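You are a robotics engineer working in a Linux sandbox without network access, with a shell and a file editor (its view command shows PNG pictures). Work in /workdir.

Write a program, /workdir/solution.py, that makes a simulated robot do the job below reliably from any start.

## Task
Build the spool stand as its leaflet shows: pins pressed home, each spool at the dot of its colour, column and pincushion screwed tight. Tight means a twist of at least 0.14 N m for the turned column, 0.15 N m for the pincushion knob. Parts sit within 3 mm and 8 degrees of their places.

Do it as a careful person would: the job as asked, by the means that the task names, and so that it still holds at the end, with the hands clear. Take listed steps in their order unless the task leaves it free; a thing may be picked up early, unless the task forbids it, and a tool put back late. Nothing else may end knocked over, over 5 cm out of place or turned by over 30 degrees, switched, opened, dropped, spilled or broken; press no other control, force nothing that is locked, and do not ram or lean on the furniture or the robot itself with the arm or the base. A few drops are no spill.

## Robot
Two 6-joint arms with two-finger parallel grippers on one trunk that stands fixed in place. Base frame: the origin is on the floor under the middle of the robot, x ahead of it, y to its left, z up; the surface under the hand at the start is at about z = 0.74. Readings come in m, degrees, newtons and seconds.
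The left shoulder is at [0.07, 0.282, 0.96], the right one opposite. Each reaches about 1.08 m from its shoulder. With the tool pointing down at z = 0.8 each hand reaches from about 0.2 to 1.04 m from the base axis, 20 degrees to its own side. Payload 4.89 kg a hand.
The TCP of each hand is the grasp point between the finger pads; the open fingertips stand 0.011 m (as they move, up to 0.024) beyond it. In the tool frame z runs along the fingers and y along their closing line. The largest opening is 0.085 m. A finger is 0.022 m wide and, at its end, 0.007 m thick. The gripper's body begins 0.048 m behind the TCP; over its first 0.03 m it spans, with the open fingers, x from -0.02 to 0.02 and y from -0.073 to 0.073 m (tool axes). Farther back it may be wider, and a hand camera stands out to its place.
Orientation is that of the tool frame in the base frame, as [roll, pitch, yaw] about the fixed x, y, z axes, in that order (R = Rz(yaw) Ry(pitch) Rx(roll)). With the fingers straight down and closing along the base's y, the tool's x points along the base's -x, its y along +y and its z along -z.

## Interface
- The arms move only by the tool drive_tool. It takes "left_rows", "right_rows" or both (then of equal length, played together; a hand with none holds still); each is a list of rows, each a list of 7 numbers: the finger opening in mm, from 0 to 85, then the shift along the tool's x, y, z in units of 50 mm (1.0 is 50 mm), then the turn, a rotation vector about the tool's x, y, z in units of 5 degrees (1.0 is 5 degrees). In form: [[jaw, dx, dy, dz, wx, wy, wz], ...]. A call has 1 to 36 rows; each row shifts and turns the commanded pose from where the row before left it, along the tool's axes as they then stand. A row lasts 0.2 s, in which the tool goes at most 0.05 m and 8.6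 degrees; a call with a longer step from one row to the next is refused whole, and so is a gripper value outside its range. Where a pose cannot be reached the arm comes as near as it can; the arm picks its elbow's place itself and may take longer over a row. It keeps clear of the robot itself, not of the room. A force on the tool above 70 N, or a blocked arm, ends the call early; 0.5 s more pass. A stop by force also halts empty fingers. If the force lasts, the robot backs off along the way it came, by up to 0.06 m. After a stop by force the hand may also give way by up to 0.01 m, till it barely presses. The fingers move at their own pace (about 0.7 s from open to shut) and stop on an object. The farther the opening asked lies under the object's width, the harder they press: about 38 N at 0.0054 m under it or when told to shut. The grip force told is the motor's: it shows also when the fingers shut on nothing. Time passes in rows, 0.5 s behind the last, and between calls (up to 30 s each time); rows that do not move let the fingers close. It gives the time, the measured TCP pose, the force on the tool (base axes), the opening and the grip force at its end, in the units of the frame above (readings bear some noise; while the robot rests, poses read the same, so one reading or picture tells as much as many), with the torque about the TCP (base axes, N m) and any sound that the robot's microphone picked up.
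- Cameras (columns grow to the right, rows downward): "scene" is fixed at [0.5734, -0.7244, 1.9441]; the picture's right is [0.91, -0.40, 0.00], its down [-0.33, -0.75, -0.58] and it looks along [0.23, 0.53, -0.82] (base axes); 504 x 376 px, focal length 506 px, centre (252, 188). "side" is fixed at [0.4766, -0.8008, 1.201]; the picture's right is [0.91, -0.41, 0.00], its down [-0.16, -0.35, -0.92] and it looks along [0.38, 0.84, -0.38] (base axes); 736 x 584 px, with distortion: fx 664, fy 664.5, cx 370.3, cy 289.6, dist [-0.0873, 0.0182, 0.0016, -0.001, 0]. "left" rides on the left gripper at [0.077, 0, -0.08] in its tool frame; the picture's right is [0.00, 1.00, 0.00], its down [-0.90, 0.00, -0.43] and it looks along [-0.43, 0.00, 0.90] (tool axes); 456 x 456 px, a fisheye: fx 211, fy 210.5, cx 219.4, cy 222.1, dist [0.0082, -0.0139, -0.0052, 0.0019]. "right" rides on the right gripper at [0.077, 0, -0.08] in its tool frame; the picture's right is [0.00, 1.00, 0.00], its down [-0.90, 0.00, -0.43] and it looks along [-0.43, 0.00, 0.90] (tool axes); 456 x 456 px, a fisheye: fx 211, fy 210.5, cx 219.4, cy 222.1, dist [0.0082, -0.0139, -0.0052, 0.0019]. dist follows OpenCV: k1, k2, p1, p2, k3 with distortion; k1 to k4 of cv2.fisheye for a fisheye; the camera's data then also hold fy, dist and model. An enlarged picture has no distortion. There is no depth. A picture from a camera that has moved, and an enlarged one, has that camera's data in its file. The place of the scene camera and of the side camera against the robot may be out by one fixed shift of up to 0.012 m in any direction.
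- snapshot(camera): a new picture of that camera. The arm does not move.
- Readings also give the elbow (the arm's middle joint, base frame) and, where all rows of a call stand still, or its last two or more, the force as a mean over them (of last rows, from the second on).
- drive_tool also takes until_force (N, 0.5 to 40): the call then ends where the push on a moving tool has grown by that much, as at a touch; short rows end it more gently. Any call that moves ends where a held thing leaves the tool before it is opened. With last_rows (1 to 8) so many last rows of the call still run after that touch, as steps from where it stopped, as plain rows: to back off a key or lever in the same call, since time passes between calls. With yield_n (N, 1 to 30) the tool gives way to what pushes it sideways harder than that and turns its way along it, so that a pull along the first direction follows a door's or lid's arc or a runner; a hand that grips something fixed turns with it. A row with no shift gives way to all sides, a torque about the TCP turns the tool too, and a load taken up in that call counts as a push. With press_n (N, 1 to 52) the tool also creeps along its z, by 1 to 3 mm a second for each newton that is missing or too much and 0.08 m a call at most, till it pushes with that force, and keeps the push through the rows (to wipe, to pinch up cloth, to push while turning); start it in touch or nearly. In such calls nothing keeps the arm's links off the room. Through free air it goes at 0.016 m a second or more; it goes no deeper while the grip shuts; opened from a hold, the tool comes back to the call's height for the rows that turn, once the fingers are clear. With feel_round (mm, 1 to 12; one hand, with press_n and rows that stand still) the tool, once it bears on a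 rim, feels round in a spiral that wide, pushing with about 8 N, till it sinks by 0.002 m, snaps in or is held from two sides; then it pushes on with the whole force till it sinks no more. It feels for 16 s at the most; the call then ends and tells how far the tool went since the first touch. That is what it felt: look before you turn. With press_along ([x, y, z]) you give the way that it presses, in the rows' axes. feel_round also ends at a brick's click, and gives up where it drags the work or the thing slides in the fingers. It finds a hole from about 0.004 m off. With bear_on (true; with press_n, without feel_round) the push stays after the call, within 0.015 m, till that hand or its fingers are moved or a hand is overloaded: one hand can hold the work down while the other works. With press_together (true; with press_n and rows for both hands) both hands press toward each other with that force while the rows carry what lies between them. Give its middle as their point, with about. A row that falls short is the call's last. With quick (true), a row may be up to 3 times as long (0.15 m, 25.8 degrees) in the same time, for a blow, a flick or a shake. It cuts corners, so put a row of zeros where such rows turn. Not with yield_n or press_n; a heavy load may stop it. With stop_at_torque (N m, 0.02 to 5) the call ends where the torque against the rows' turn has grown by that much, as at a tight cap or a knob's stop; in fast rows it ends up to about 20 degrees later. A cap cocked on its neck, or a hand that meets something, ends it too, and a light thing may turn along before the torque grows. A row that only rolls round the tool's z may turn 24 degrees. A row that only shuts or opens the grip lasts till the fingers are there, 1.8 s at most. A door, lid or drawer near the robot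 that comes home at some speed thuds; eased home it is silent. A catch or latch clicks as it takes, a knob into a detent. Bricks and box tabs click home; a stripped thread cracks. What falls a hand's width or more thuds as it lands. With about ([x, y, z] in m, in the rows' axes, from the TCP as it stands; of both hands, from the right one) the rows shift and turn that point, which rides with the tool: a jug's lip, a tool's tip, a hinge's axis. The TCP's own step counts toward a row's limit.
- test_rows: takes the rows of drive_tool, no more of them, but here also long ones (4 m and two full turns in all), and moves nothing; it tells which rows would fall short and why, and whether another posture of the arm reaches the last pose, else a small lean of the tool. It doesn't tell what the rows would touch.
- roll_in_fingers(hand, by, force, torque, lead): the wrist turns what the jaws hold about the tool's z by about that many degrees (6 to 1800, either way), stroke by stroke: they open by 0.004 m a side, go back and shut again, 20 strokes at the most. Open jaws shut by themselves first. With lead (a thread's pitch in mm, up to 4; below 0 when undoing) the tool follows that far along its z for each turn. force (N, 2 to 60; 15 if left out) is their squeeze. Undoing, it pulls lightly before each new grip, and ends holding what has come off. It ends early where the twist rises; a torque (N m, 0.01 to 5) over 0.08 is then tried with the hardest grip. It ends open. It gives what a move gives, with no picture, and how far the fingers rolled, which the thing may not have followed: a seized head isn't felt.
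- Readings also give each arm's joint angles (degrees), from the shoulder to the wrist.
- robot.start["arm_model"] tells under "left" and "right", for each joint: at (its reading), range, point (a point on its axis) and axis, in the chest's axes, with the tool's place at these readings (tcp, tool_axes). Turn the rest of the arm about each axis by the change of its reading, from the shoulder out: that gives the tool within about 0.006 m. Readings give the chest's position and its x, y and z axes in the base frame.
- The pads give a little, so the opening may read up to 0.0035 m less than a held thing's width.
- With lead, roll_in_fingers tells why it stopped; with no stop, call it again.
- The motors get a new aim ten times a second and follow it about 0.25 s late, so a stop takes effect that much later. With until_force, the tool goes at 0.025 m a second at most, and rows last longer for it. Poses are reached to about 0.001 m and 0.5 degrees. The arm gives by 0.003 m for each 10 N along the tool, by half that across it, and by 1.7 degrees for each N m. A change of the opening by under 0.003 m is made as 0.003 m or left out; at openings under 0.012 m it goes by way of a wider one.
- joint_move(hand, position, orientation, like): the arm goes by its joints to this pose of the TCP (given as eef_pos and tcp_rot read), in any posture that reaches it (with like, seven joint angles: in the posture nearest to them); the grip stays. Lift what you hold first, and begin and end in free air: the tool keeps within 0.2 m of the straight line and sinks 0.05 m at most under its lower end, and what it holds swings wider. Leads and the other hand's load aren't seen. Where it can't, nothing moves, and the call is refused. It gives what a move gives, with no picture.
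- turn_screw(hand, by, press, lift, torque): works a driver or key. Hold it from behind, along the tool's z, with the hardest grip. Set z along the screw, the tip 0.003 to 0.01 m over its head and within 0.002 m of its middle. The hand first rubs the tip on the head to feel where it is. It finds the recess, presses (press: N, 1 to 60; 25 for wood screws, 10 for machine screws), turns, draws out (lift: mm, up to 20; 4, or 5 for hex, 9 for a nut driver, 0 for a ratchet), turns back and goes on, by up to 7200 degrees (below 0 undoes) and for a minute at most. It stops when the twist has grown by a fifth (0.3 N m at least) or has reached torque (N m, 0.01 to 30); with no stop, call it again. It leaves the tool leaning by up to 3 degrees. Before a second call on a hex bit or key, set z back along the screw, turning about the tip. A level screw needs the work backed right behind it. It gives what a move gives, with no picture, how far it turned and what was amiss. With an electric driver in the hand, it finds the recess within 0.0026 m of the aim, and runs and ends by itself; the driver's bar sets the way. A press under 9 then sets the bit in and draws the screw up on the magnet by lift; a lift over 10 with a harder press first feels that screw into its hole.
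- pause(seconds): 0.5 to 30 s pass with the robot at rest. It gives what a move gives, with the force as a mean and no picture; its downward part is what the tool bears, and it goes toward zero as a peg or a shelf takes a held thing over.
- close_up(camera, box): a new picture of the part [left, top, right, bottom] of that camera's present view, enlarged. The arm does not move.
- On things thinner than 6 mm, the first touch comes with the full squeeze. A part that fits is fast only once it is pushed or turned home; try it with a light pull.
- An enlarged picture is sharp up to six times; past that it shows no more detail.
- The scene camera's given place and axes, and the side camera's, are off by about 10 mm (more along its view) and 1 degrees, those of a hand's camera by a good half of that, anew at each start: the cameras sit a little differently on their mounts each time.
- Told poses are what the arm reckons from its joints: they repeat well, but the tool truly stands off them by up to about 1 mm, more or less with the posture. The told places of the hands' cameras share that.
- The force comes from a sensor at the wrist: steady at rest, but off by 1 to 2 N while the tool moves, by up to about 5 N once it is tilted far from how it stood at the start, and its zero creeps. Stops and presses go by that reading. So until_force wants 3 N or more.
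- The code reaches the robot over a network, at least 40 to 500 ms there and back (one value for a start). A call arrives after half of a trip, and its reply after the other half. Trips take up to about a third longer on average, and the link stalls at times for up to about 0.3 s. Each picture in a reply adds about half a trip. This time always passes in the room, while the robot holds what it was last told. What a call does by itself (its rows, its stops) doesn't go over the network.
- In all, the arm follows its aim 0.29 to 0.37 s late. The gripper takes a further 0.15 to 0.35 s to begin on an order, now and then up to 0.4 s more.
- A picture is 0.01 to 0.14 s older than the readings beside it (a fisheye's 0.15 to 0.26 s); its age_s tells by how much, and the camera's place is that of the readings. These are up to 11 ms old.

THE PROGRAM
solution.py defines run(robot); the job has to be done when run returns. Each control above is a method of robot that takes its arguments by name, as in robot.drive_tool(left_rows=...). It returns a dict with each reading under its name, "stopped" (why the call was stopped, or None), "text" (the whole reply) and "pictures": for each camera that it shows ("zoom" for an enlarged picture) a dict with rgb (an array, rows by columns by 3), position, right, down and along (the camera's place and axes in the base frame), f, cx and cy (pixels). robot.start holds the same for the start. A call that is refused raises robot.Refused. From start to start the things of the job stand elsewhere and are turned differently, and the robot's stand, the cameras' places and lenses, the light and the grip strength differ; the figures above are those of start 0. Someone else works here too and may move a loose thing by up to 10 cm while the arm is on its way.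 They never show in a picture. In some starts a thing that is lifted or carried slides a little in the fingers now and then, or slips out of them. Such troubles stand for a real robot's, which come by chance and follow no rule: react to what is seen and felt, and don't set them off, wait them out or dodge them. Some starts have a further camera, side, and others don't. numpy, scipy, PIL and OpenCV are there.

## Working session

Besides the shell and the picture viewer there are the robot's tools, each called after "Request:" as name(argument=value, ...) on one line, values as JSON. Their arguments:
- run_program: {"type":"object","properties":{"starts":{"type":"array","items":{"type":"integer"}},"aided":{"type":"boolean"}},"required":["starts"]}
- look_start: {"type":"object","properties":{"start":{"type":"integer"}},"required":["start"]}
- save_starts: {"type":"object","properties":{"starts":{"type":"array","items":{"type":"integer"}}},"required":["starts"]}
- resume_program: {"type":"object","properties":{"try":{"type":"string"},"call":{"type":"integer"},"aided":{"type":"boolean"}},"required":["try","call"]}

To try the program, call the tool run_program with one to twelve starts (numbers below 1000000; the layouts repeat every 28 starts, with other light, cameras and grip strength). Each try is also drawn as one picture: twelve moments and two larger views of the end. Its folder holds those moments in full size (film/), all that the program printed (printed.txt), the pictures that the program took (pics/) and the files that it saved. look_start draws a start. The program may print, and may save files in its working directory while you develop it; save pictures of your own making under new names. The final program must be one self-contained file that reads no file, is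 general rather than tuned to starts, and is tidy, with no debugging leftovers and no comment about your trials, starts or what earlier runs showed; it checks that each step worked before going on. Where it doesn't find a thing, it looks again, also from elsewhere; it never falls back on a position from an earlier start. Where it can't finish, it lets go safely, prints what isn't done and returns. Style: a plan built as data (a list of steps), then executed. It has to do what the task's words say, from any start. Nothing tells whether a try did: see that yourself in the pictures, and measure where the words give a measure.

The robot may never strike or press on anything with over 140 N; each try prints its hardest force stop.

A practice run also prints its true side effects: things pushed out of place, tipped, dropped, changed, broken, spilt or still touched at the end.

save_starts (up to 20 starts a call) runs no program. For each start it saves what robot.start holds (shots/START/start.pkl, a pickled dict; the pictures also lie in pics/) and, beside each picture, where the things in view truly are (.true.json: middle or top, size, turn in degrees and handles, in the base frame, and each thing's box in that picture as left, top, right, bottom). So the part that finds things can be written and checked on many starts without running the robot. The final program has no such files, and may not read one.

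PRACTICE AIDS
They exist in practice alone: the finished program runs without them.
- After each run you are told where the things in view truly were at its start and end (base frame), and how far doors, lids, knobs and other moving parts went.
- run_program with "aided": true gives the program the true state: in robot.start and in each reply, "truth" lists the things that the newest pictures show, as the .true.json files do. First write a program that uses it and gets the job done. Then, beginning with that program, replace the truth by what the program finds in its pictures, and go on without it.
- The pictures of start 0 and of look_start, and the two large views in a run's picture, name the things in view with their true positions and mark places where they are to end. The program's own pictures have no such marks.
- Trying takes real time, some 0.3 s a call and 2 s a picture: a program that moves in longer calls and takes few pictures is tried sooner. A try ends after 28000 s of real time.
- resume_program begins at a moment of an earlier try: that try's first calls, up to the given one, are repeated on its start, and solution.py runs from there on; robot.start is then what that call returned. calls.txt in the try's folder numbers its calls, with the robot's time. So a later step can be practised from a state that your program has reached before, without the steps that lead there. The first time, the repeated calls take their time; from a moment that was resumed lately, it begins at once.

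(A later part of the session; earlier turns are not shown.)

```bash
cd /workdir; cat src/p2_vision.py
```

```text
# ---------------------------------------------------------------- pictures

# Each colour against the table's: its hue (degrees), its saturation and the logarithm of its brightness.
COLOURS = {
    "red": (11, 0.56, -1.0), "yellow": (50, 0.38, -0.4), "green": (101, 0.22, -0.85), "blue": (-140, 0.31, -0.68),
    "pink": (-23, 0.1, -0.22), "purple": (-92, 0.11, -0.9), "crimson": (-2, 0.3, -0.95), "brass": (44, 0.41, -1.5),
    "gold": (44, 0.47, -0.85), "cherry": (33, 0.38, -0.8), "maple": (40, 0.18, -0.4), "walnut": (24, 0.24, -1.08),
    "slate": (-146, 0.065, -0.95), "white": (-135, 0.043, 0.17), "steel": (0, 0.0, -0.1)}
DIRECTIONS = 8
BLIND = np.float32(0.3)
RAY_SHARES = np.linspace(0.02, 1, 40) ** 1.6


def camera_pose(picture):
    axes = np.column_stack([picture["right"], picture["down"], picture["along"]])
    return frame(Rotation.from_matrix(axes).as_matrix(), picture["position"])


def stitched(tiles, f=800.0):
    """One picture out of enlarged pictures that were taken from the same place."""
    windows = np.array([(np.array([[0, 0], tile["rgb"].shape[1::-1]]) - [tile["cx"], tile["cy"]]) / tile["f"]
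                        for tile in tiles])
    centre = -windows[:, 0].min(axis=0) * f
    size = tuple(int(value) for value in windows[:, 1].max(axis=0) * f + centre)
    total = 0
    for tile, window in zip(tiles, windows):
        ramps = [np.minimum(np.arange(n), np.arange(n)[::-1]) for n in tile["rgb"].shape[:2]]
        weight = np.outer(*ramps)[..., None].astype(np.float32)
        scale = f / tile["f"]
        warp = np.column_stack([np.eye(2) * scale, window[0] * f + centre + (scale - 1) / 2])
        total = total + cv2.warpAffine(np.dstack([tile["rgb"] * weight, weight]), warp, size)
    rgb = (total[..., :3] / np.maximum(total[..., 3:], 0.01)).round().astype(np.uint8)
    return dict(tiles[0], rgb=rgb, blank=total[..., 3] == 0, f=f, cx=centre[0], cy=centre[1])


def bodies_of(solids, pose):
    return [(solid, pose @ solid.place) for solid in solids]


def bulk_of(things):
    return [body for thing in things for body in bodies_of(thing.shape.bulk, thing.pose)]


def unhidden(eye, points, bodies):
    """Which of the points lie behind none of the bodies."""
    rays = unit(eye - points)
    seen = np.ones(len(points), bool)
    for solid, pose in bodies:
        offsets = carry(pose, solid.middle) - points
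        along = (offsets * rays).sum(axis=1)
        half = np.sqrt(np.maximum(solid.radius ** 2 - (offsets ** 2).sum(axis=1) + along ** 2, 0))
        near = seen & (half > 0) & (along + half > 0)
        if near.any():
            first = np.maximum(along - half, 0)[near, None]
            steps = first + ((along + half)[near, None] - first) * RAY_SHARES
            samples = points[near, None] + rays[near, None] * steps[..., None]
            seen[near] = ~solid.holds(carry(inverse(pose), samples)).any(axis=1)
    return seen


class View:
    """An enlarged picture of a hand camera, with the fingers as they stood in it."""

    def __init__(self, picture, hand):
        self.hand, self.rgb, self.f = hand, picture["rgb"].astype(np.float32), picture["f"]
        self.centre = np.array([picture["cx"], picture["cy"]]) - 0.5
        self.size = np.array(self.rgb.shape[1::-1])
        self.told = raised(hand.pose, -hand.height_error) @ hand.mount
        self.fingers = [(Block(low / MM - 1, high / MM + 1), hand.pose) for low, high in gripper_boxes(hand.gap)[:9]]
        self.filled = cv2.dilate(np.float32(picture.get("blank", np.zeros(self.size[::-1]))), np.ones((9, 9))) == 0
        self.smooth = cv2.GaussianBlur(self.rgb, (0, 0), 1.0)

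    @property
    def pose(self):
        return raised(self.told, self.hand.height_error) @ self.hand.lens_error

    @property
    def eye(self):
        return self.pose[:3, 3]

    def project(self, points, pose=None):
        local = carry(inverse(self.pose if pose is None else pose), points)
        return local[..., :2] / np.maximum(local[..., 2:], MM) * self.f + self.centre

    def on_level(self, pixel, height):
        """Where the ray through a pixel comes to this height."""
        pose = self.pose
        ray = pose[:3, :3] @ np.append((pixel - self.centre) / self.f, 1)
        return pose[:3, 3] + ray * (height - pose[2, 3]) / ray[2]

    def pixel_size(self, point):
        return carry(inverse(self.pose), point)[2] / self.f

    def within(self, points):
        pixels = self.project(points)
        inside = ((pixels > 3) & (pixels < self.size - 4)).all(axis=1)
        inside[inside] = self.filled[tuple(pixels[inside].astype(int).T[::-1])]
        return inside

    def median(self, points):
        """The middling colour at these points."""
        return np.median(self.smooth[tuple(self.project(points[self.within(points)]).astype(int).T[::-1])], axis=0)

    def outline(self, bodies, screens=()):
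        """Points on the bodies' edges that neither they nor the screens hide, with their normals in the picture."""
        edges = [(pose, *solid.edges(carry(inverse(pose), self.eye))) for solid, pose in bodies]
        points = np.concatenate([carry(pose, points) for pose, points, _ in edges])
        tangents = np.concatenate([tangents @ pose[:3, :3].T for pose, _, tangents in edges])
        seen = unhidden(self.eye, points, [*bodies, *screens])
        points, tangents = points[seen], tangents[seen]
        along = unit(self.project(points + 0.1 * MM * tangents) - self.project(points))
        return points, along[:, ::-1] * [-1, 1]

    def painted(self, shape, pose):
        """For each colour of the shape, the points of it that face the camera."""
        patches = {}
        for colour, (points, normals) in shape.paint.items():
            points = carry(pose, points)
            points = points[((normals @ pose[:3, :3].T) * unit(self.eye - points)).sum(axis=1) > 0.17]
            points = points[::len(points) // 60 + 1]
            points = points[unhidden(self.eye, points, bodies_of(shape.solids, pose))]
            if len(points) > 3:
                patches[colour] = points
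        return patches

    def nearest_edges(self, pixels, normals, reach):
        """How far along each normal the nearest clear edge lies, and its contrast to a pixel."""
        steps = np.arange(-reach, reach + 0.01, 0.25)
        profiles = 0
        for aside in (-2, 0, 2):
            places = (pixels + aside * normals[:, ::-1] * [1, -1])[:, None] + normals[:, None] * steps[:, None]
            profiles = profiles + cv2.remap(self.smooth, places.astype(np.float32), None, cv2.INTER_CUBIC) / 3
        slopes = cv2.GaussianBlur(np.linalg.norm(np.gradient(profiles, 0.25, axis=1), axis=2), (7, 1), 1.5)
        peaks = np.zeros_like(slopes)
        peaks[:, 1:-1] = slopes[:, 1:-1] * ((slopes[:, 1:-1] >= slopes[:, 2:]) & (slopes[:, 1:-1] > slopes[:, :-2]))
        best = np.argmax(np.sqrt(peaks) * np.exp(-0.5 * (steps / (0.6 * reach)) ** 2), axis=1)
        return steps[best], peaks[np.arange(len(best)), best]

    def covered(self, things):
        """A mask of the pixels that tell nothing new: off the picture, on a finger or on one of the things."""
        mask = (~self.filled).astype(np.uint8)
        for solid, pose in self.fingers + bulk_of(things):
            points = carry(pose, solid.corners(solid.radius / 3))
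            if carry(inverse(self.pose), points)[:, 2].min() > 10 * MM:
                cv2.fillConvexPoly(mask, cv2.convexHull(self.project(points).round().astype(np.int32)), 1)
        return cv2.dilate(mask, np.ones((7, 7)), borderType=cv2.BORDER_CONSTANT, borderValue=1)


def edge_maps(rgb):
    """For each direction, how clear and sharp an edge lies across it at each pixel."""
    light = cv2.GaussianBlur(np.log(rgb + 25), (0, 0), 0.9)
    dx, dy = cv2.Sobel(light, -1, 1, 0) / 8, cv2.Sobel(light, -1, 0, 1) / 8
    xx, xy, yy = (dx * dx).mean(axis=2), (dx * dy).mean(axis=2), (dy * dy).mean(axis=2)
    energy = xx + yy + 1e-9
    steep = np.sqrt(energy)
    crest = np.maximum(steep - 0.8 * cv2.GaussianBlur(steep, (0, 0), 2.5), 0) ** 2
    clear = crest / (crest + 0.004 ** 2)
    return [clear * np.square(np.square((c * c * xx + 2 * c * s * xy + s * s * yy) / energy))
            for c, s in ((math.cos(a), math.sin(a)) for a in np.arange(DIRECTIONS) * math.pi / DIRECTIONS)]


def directions_of(normals):
    """The edge map that each normal belongs to, and weights by which the rarer directions count for more."""
    directions = np.round(np.arctan2(normals[:, 1], normals[:, 0]) / math.pi * DIRECTIONS).astype(int) % DIRECTIONS
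    weights = np.bincount(directions)[directions] ** -0.5
    return directions, weights / weights.sum()


def likeness(relative, colour):
    """How near each pixel, taken against the table's colour, is to the colour of that name."""
    hue, saturation, light = COLOURS[colour]
    total = relative.sum(axis=-1) + 1e-3
    phases = np.array([0, 120, 240], np.float32) * DEG - hue * DEG
    apart = (((relative @ np.cos(phases) / total - saturation) / (0.02 + 0.3 * saturation)) ** 2
             + (relative @ np.sin(phases) / total / (0.022 + 0.07 * saturation)) ** 2)
    return np.exp(-0.5 * (apart + ((np.log(total / 3) - light) / (0.25 + 0.3 * abs(light))) ** 2))


def match(view, covered, shape, poses, reach, grain):
    """Slides a shape over a view, in poses that share their middle; returns the best (score, pose)."""
    middle = carry(poses[0], shape.middle)
    size = view.pixel_size(middle)
    if size * view.f < 60 * MM or (np.abs(view.project(middle) - view.size / 2) > view.size / 2 + reach / size).any():
        return 0.0, poses[0]
    scale = max(1.0, grain / size)
    slack = math.ceil(reach / size / scale)
    half = slack + math.ceil(1.7 * shape.extent / size / scale)
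    full = round((2 * half + 1) * scale)
    corner = (view.project(middle) - full / 2).round()
    rgb, blind = (cv2.resize(cv2.warpAffine(image, np.column_stack([np.eye(2), -corner]), (full, full),
                                            borderMode=cv2.BORDER_REPLICATE),
                             (2 * half + 1,) * 2, interpolation=cv2.INTER_AREA) for image in (view.rgb, covered))
    tints = {colour: np.where(blind, BLIND, likeness(rgb / view.hand.table_colour, colour)) for colour in shape.paint}
    chief = next(iter(view.painted(shape, poses[0]) or shape.paint))
    if reach > 35 * MM and cv2.blur(tints[chief], (3, 3)).max() < 0.5:
        return 0.0, poses[0]
    edges = [np.where(blind, BLIND / 3, layer) for layer in edge_maps(rgb)]

    def cells(points):
        pixels = (view.project(points) - corner + 0.5) * (2 * half + 1) / full
        return np.clip(pixels.astype(int), slack, 2 * half - slack)

    def slid(layers, places, weights):
        return sum(float(weight) * layer[y - slack:y + slack + 1, x - slack:x + slack + 1]
                   for layer, (x, y), weight in zip(layers, places, weights))

    best = 0.0, poses[0]
    for pose in poses:
        points, normals = view.outline(bodies_of(shape.solids, pose))
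        if len(points) == 0:
            continue
        spaced = np.unique(cells(points) // 2, axis=0, return_index=True)[1]
        directions, weights = directions_of(normals[spaced])
        scores = slid([edges[k] for k in directions], cells(points[spaced]), weights)
        patches = [slid(itertools.repeat(tints[colour]), cells(spots), itertools.repeat(1 / len(spots)))
                   for colour, spots in view.painted(shape, pose).items()]
        if patches:
            scores = scores ** 0.6 * (patches[0] * np.mean(patches, axis=0)) ** 0.2
        if scores.max() > best[0]:
            offset = (np.array(np.unravel_index(scores.argmax(), scores.shape))[::-1] - slack) * scale
            place = view.on_level(view.project(middle) + offset, middle[2])
            best = float(scores.max()), shift(*place - middle) @ pose
    return best


def likeliest(view, bodies, others, turns, shifts, odds):
    """The small motion that lays the bodies' outline best on the edges of a view.

    It is one of the turns and then one of the shifts; odds holds the logarithm of each pair's chance.
    """
    scale = max(1.0, 0.55 * MM / view.pixel_size(carry(bodies[0][1], bodies[0][0].middle)))
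    layers = np.array(edge_maps(cv2.resize(view.rgb, None, fx=1 / scale, fy=1 / scale, interpolation=cv2.INTER_AREA)))
    scores, moves = np.array(odds), np.float32(shifts @ view.pose[:3, :3]).T[..., None]
    for row, turned in zip(scores, turns):
        points, normals = view.outline([(solid, turned @ pose) for solid, pose in bodies], others + view.fingers)
        points, normals = points[view.within(points)], normals[view.within(points)]
        if len(points) >= 12:
            spaced = np.unique(view.project(points) // (3 * scale), axis=0, return_index=True)[1]
            *aside, depth = np.float32(carry(inverse(view.pose), points[spaced]).T[:, None]) + moves
            x, y = (((side * view.f / depth + float(centre + 0.5)) / scale).clip(0, size - 1).astype(np.int32)
                    for side, centre, size in zip(aside, view.centre, layers.shape[:0:-1]))
            directions, weights = directions_of(normals[spaced])
            row += 40 * layers[directions, y, x] @ weights
    best_turn, best_shift = np.unravel_index(scores.argmax(), scores.shape)
    return shift(*shifts[best_shift]) @ turns[best_turn]


def log_chances(angles, offsets, angle_spread, offset_spreads):
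    """For each pair of an angle and an offset, the logarithm of its chance by the normal law."""
    return -0.5 * np.add.outer((angles / angle_spread) ** 2, ((offsets / offset_spreads) ** 2).sum(axis=1))


def refine(view, bodies, others, pivot, spread, reach=6.0):
    """Fits bodies that move as one to the edges of a view.

    spread tells how far they may shift along and turn about the pivot's axes. Returns the motion
    and the share of their outline that then lies on an edge.
    """
    def motion(change):
        return pivot @ shift(*(change * spread)[:3]) @ turn(*(change * spread)[3:]) @ inverse(pivot)

    change, share = np.zeros(6), 0.0
    noise = max(0.5, 0.12 * MM / view.pixel_size(bodies[0][1][:3, 3]))
    for span in np.geomspace(reach, 2.0 + noise, 6).tolist() + [2.0 + noise] * 2:
        moved = motion(change)
        points, normals = view.outline([(solid, moved @ pose) for solid, pose in bodies])
        seen = view.within(points) & unhidden(view.eye, points, others + view.fingers)
        if seen.sum() < max(12, 0.04 * len(seen)):
            return np.eye(4), 0.0
        points, normals, pixels = points[seen], normals[seen], view.project(points[seen])
        offsets, contrast = view.nearest_edges(pixels, normals, span)
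        slopes = np.column_stack([
            ((view.project(carry(motion(change + nudge) @ inverse(moved), points)) - pixels) * normals).sum(axis=1)
            for nudge in 0.01 * np.eye(6)]) / 0.01
        step, trust = np.zeros(6), directions_of(normals)[1] * contrast / (contrast + 4) * 40 / noise ** 2
        for _ in range(5):
            weighted = slopes.T * trust / (1 + ((offsets - slopes @ step) / (span / 3)) ** 2)
            step = np.linalg.solve(weighted @ slopes + np.eye(6), weighted @ offsets - change)
        change = change + step
        share = float(np.mean((np.abs(offsets) < 2 * noise) & (contrast > 1.2)))
    return motion(change), share


# The scores at which a finding counts, and the share of an outline that has to lie on edges.
SURE, LIKELY, FAINT, FITS = 0.48, 0.38, 0.25, 0.45


def best_of(findings):
    return max(findings, key=lambda finding: finding[0], default=(0.0, None))


def tip_shows(view, shape, pose):
    """How plainly the thin end of a shape shows where this pose puts it."""
    tip = carry(pose, shape.tip)
    tip = tip[view.within(tip) & unhidden(view.eye, tip, view.fingers + bodies_of(shape.trunk, pose))]
    return likeness(view.median(tip) / view.hand.table_colour, next(iter(shape.paint))) if len(tip) > 2 else BLIND


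def settle(view, covered, thing, pose, reach, others):
    """The exact place of a thing on a level top, near a rough one and whichever way round: (score, pose)."""
    shape, found = thing.shape, []
    for reading in shape.readings(pose):
        _, pose = match(view, covered, shape, [reading], reach, shape.grain)
        if variants := shape.variants(pose):
            _, pose = match(view, covered, shape, variants, 1.5 * shape.grain + 6 * MM * (not shape.keyed), 1.2 * MM)
        middle = carry(pose, shape.middle)
        pose = refine(view, bodies_of(shape.solids, pose), bulk_of(others), shift(*middle), shape.freedom(pose),
                      max(5.0, 2.5 * shape.grain / view.pixel_size(middle)))[0] @ pose
        score, _ = match(view, covered, shape, [pose], 0.0, shape.grain / 1.5)
        found.append((score + 0.5 * tip_shows(view, shape, pose), score, pose))
    return best_of(found)[1:]


def search(views, thing, others, spots, reach):
    """Looks for a thing in each way of resting round each of the spots; yields the likelier (score, pose).

    A place that a second view bears out scores higher, and a thing that would stand askew lower.
    """
    shape, masks, rough = thing.shape, {view: view.covered(others) for view in views}, []
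    for view, rest, spot in itertools.product(views, thing.rests, spots):
        score, pose = match(view, masks[view], shape, [shift(*spot) @ pose for pose in rest], reach, 1.3 * shape.grain)
        if score > BLIND + 0.01:
            rough.append((score, pose, view))
    for _, guess, view in sorted(rough, key=lambda entry: -entry[0])[:5 * len(thing.rests) + 1]:
        score, pose = settle(view, masks[view], thing, guess, 10 * MM + shape.grain, others)
        backing = [match(second, masks[second], shape, [pose], 20 * MM, shape.grain)[0]
                   for second in views if second is not view]
        yield (score + max([0.7 * score] + backing)) / 1.7 - 0.08 * askew(guess), pose


def base_in(view, base):
    """The base's pose as a camera that is not yet calibrated sees it, or None."""
    covered, pose = view.covered([]), base.pose
    for reach in (35 * MM, 8 * MM):
        sight = unit(carry(pose, BASE.middle) - view.eye)
        _, pose = best_of(match(view, covered, BASE, [shift(*depth * MM * sight) @ pose], reach, 2 * MM)
                          for depth in range(-36, 37, 6))
    score, pose = settle(view, covered, base, pose, 3 * MM, [])
    motion, share = refine(view, bodies_of(BASE.solids, pose), [], pose, np.array([6 * MM] * 3 + [2 * DEG] * 3))
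    return motion @ pose if score > LIKELY and share > 0.7 else None
```

```bash
cd /workdir; grep -n -B8 -A5 "out of reach" t_mock.py; sed -n 1,175p src/p1_geometry.py
```

```text
22-            return dict(d,**k)
23-        def drive_tool(r,**k):
24-            n='left' if 'left_rows' in k else 'right'; rows=np.array(k[n+'_rows']); side=1 if n=='left' else -1
25-            assert 1<=len(rows)<=36; mv=S._state.get('move'); out={}
26-            for row in rows:
27-                assert np.linalg.norm(row[1:4])<=1.0001, row
28-                assert np.linalg.norm(row[4:])*5<=(24 if np.abs(row[1:6]).max()<1e-3 else 8.6), row
29-                r.pose[n]=r.pose[n]@S.shift(*row[1:4]*.05)@S.turn(*row[4:]*5*S.DEG); r.t+=.2
30:                if S.joints_for(side,r.pose[n],0) is None: print('   out of reach',n,r.pose[n][:3,3],S.posture(side,r.pose[n])/S.DEG)
31-            r.t+=1; r.gap[n]=rows[-1,0]/1000 or mv.grasp.width
32-            if k.get('until_force')==4:
33-                stop={'press':.005,'screw':.005}.get(mv.step.joint,0)
34-                if r.fails and mv.step.host: r.fails-=1; stop=mv.step.lead_in+.002
35-                r.pose[n]=S.raised(r.pose[n],.006+stop); out['stopped']='force'; r.turned=0
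"""Builds the spool stand of the leaflet.

Every part is a solid model that is fitted to the edges in the hand cameras' pictures: on the
table before it is taken, in the fingers before it is put in, and in its place afterwards.
Lengths are in metres and angles in radians, except in the tables of shapes (mm) and where a
name says otherwise. A pose is a 4 x 4 matrix; a part's origin is the middle of its foot.
"""
import itertools
import math
from dataclasses import dataclass, replace

import cv2
import numpy as np
from scipy.optimize import least_squares
from scipy.spatial import cKDTree
from scipy.spatial.transform import Rotation

MM = 0.001
DEG = math.pi / 180
UP = np.array([0.0, 0.0, 1.0])
TABLE = 0.74


class Trouble(Exception):
    """An attempt did not work; it may be tried again after a fresh look."""


# ---------------------------------------------------------------- poses

def shift(x=0.0, y=0.0, z=0.0):
    pose = np.eye(4)
    pose[:3, 3] = x, y, z
    return pose


def turn(x=0.0, y=0.0, z=0.0):
    pose = np.eye(4)
    pose[:3, :3] = cv2.Rodrigues(np.array([x, y, z], float))[0]
    return pose


def frame(axes, origin):
    pose = shift(*origin)
    pose[:3, :3] = axes
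    return pose


def inverse(pose):
    return frame(pose[:3, :3].T, -pose[:3, :3].T @ pose[:3, 3])


def carry(pose, points):
    return np.asarray(points) @ pose[:3, :3].T + pose[:3, 3]


def rotation_between(a, b):
    """The rotation vector from pose a to pose b, in a's axes."""
    return Rotation.from_matrix(a[:3, :3].T @ b[:3, :3]).as_rotvec()


def distance(a, b):
    return float(np.linalg.norm(a[:3, 3] - b[:3, 3]))


def blend(a, b, share):
    pose = a @ turn(*(share * rotation_between(a, b)))
    pose[:3, 3] = a[:3, 3] + share * (b[:3, 3] - a[:3, 3])
    return pose


def raised(pose, height):
    return shift(z=height) @ pose


def swung(pose, axle, angles):
    """A pose as it is turned by each of the angles about the upright through another."""
    axis = shift(*axle[:3, 3])
    return [axis @ turn(z=angle) @ inverse(axis) @ pose for angle in angles]


def tipped(pose):
    """By how many degrees a thing's axis leans from upright."""
    return round(math.degrees(math.acos(np.clip(pose[2, 2], -1, 1))))


def askew(pose):
    """Whether a thing neither stands nor lies, but is propped up or rests on a curved face."""
    return 3 < tipped(pose) % 90 < 87


def heading(vector):
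    return math.atan2(vector[1], vector[0])


def wrapped(angle):
    return (angle + math.pi) % (2 * math.pi) - math.pi


def unit(vectors):
    return vectors / (np.linalg.norm(vectors, axis=-1, keepdims=True) + 1e-12)


def circle(count):
    angles = (np.arange(count) + 0.5) * 2 * math.pi / count
    return np.stack([np.cos(angles), np.sin(angles), 0 * angles], axis=1)


def hand_axes(azimuth, tilt):
    """Tool axes with the camera toward the azimuth; a tilt above zero raises the camera."""
    return turn(z=azimuth) @ turn(y=-tilt) @ turn(x=math.pi)


# ---------------------------------------------------------------- the arms

SHOULDER = np.array([0.06, 0.42, 0.96])
UPPER_ARM, FOREARM, WRIST_ASIDE, WRIST_AHEAD, WRIST_TO_TCP = 0.425, 0.392, 0.134, 0.100, 0.242


def shoulder(side):
    return SHOULDER * [1, side, 1]


def arm_plane(pan):
    return np.array([math.cos(pan), math.sin(pan), 0.0]), np.array([-math.sin(pan), math.cos(pan), 0.0])


def elbow_angles(out, up):
    """The upper arm's and the forearm's angles from upright that reach so far out and up."""
    bend = math.acos(min(1.0, (out ** 2 + up ** 2 - UPPER_ARM ** 2 - FOREARM ** 2) / (2 * UPPER_ARM * FOREARM)))
    upper = math.atan2(out, up) - math.atan2(FOREARM * math.sin(bend), UPPER_ARM + FOREARM * math.cos(bend))
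    return upper, upper + bend


def arm_span(joints):
    """How far out and up the upper arm and the forearm reach together."""
    return [UPPER_ARM, FOREARM] @ np.column_stack([np.sin(joints[1:3]), np.cos(joints[1:3])])


def posture(side, tool):
    """The joints for a pose: pan, upper arm, forearm and wrist link from upright, sideways lean and roll."""
    x, y, z = tool[:3, :3].T
    wrist = tool[:3, 3] - WRIST_TO_TCP * z - shoulder(side)
    pan = heading(wrist) + side * math.asin(min(1.0, WRIST_ASIDE / math.hypot(wrist[0], wrist[1])))
    ahead, across = arm_plane(pan)
    pitch = math.atan2(z @ ahead, -z[2])
    link = ahead * math.cos(pitch) + UP * math.sin(pitch)
    knuckle = wrist - WRIST_AHEAD * link
    return np.array([pan, *elbow_angles(knuckle @ ahead, knuckle[2]), pitch,
                     math.asin(np.clip(z @ across, -1, 1)), math.atan2(y @ -link, x @ -link)])


def joints_for(side, tool, spare=5 * MM):
    """The posture for a pose, or None where the arm has not so much reach to spare."""
    joints = posture(side, tool)
    fore, pitch, lean, roll = joints[2:] / DEG
    span = arm_span(joints)
    fits = (span[0] > 0.12 and 0.3 < np.linalg.norm(span) < UPPER_ARM + FOREARM - spare - 0.01 * MM
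            and abs(lean) < 62 and abs(pitch) < 80 and abs(roll) < 176 - spare / MM and fore + pitch > 40)
    return joints if fits else None


def lifted(joints, height):
    """The posture with the tool so much higher; at full stretch the tool also comes nearer."""
    span = arm_span(joints)
    longest, up = max(np.linalg.norm(span), UPPER_ARM + FOREARM - 5 * MM), span[1] + height
    out = min(span[0], math.sqrt(max(longest ** 2 - up ** 2, 0.0)))
    return np.array([joints[0], *elbow_angles(out, up), *joints[3:]])


def arm_at(side, joints):
    """The tool's pose, and the arm's links as (start, end, radius)."""
    pan, upper, fore, pitch, lean, roll = joints
    ahead, across = arm_plane(pan)
    inward = -side * across
    elbow = shoulder(side) + UPPER_ARM * (ahead * math.sin(upper) + UP * math.cos(upper))
```

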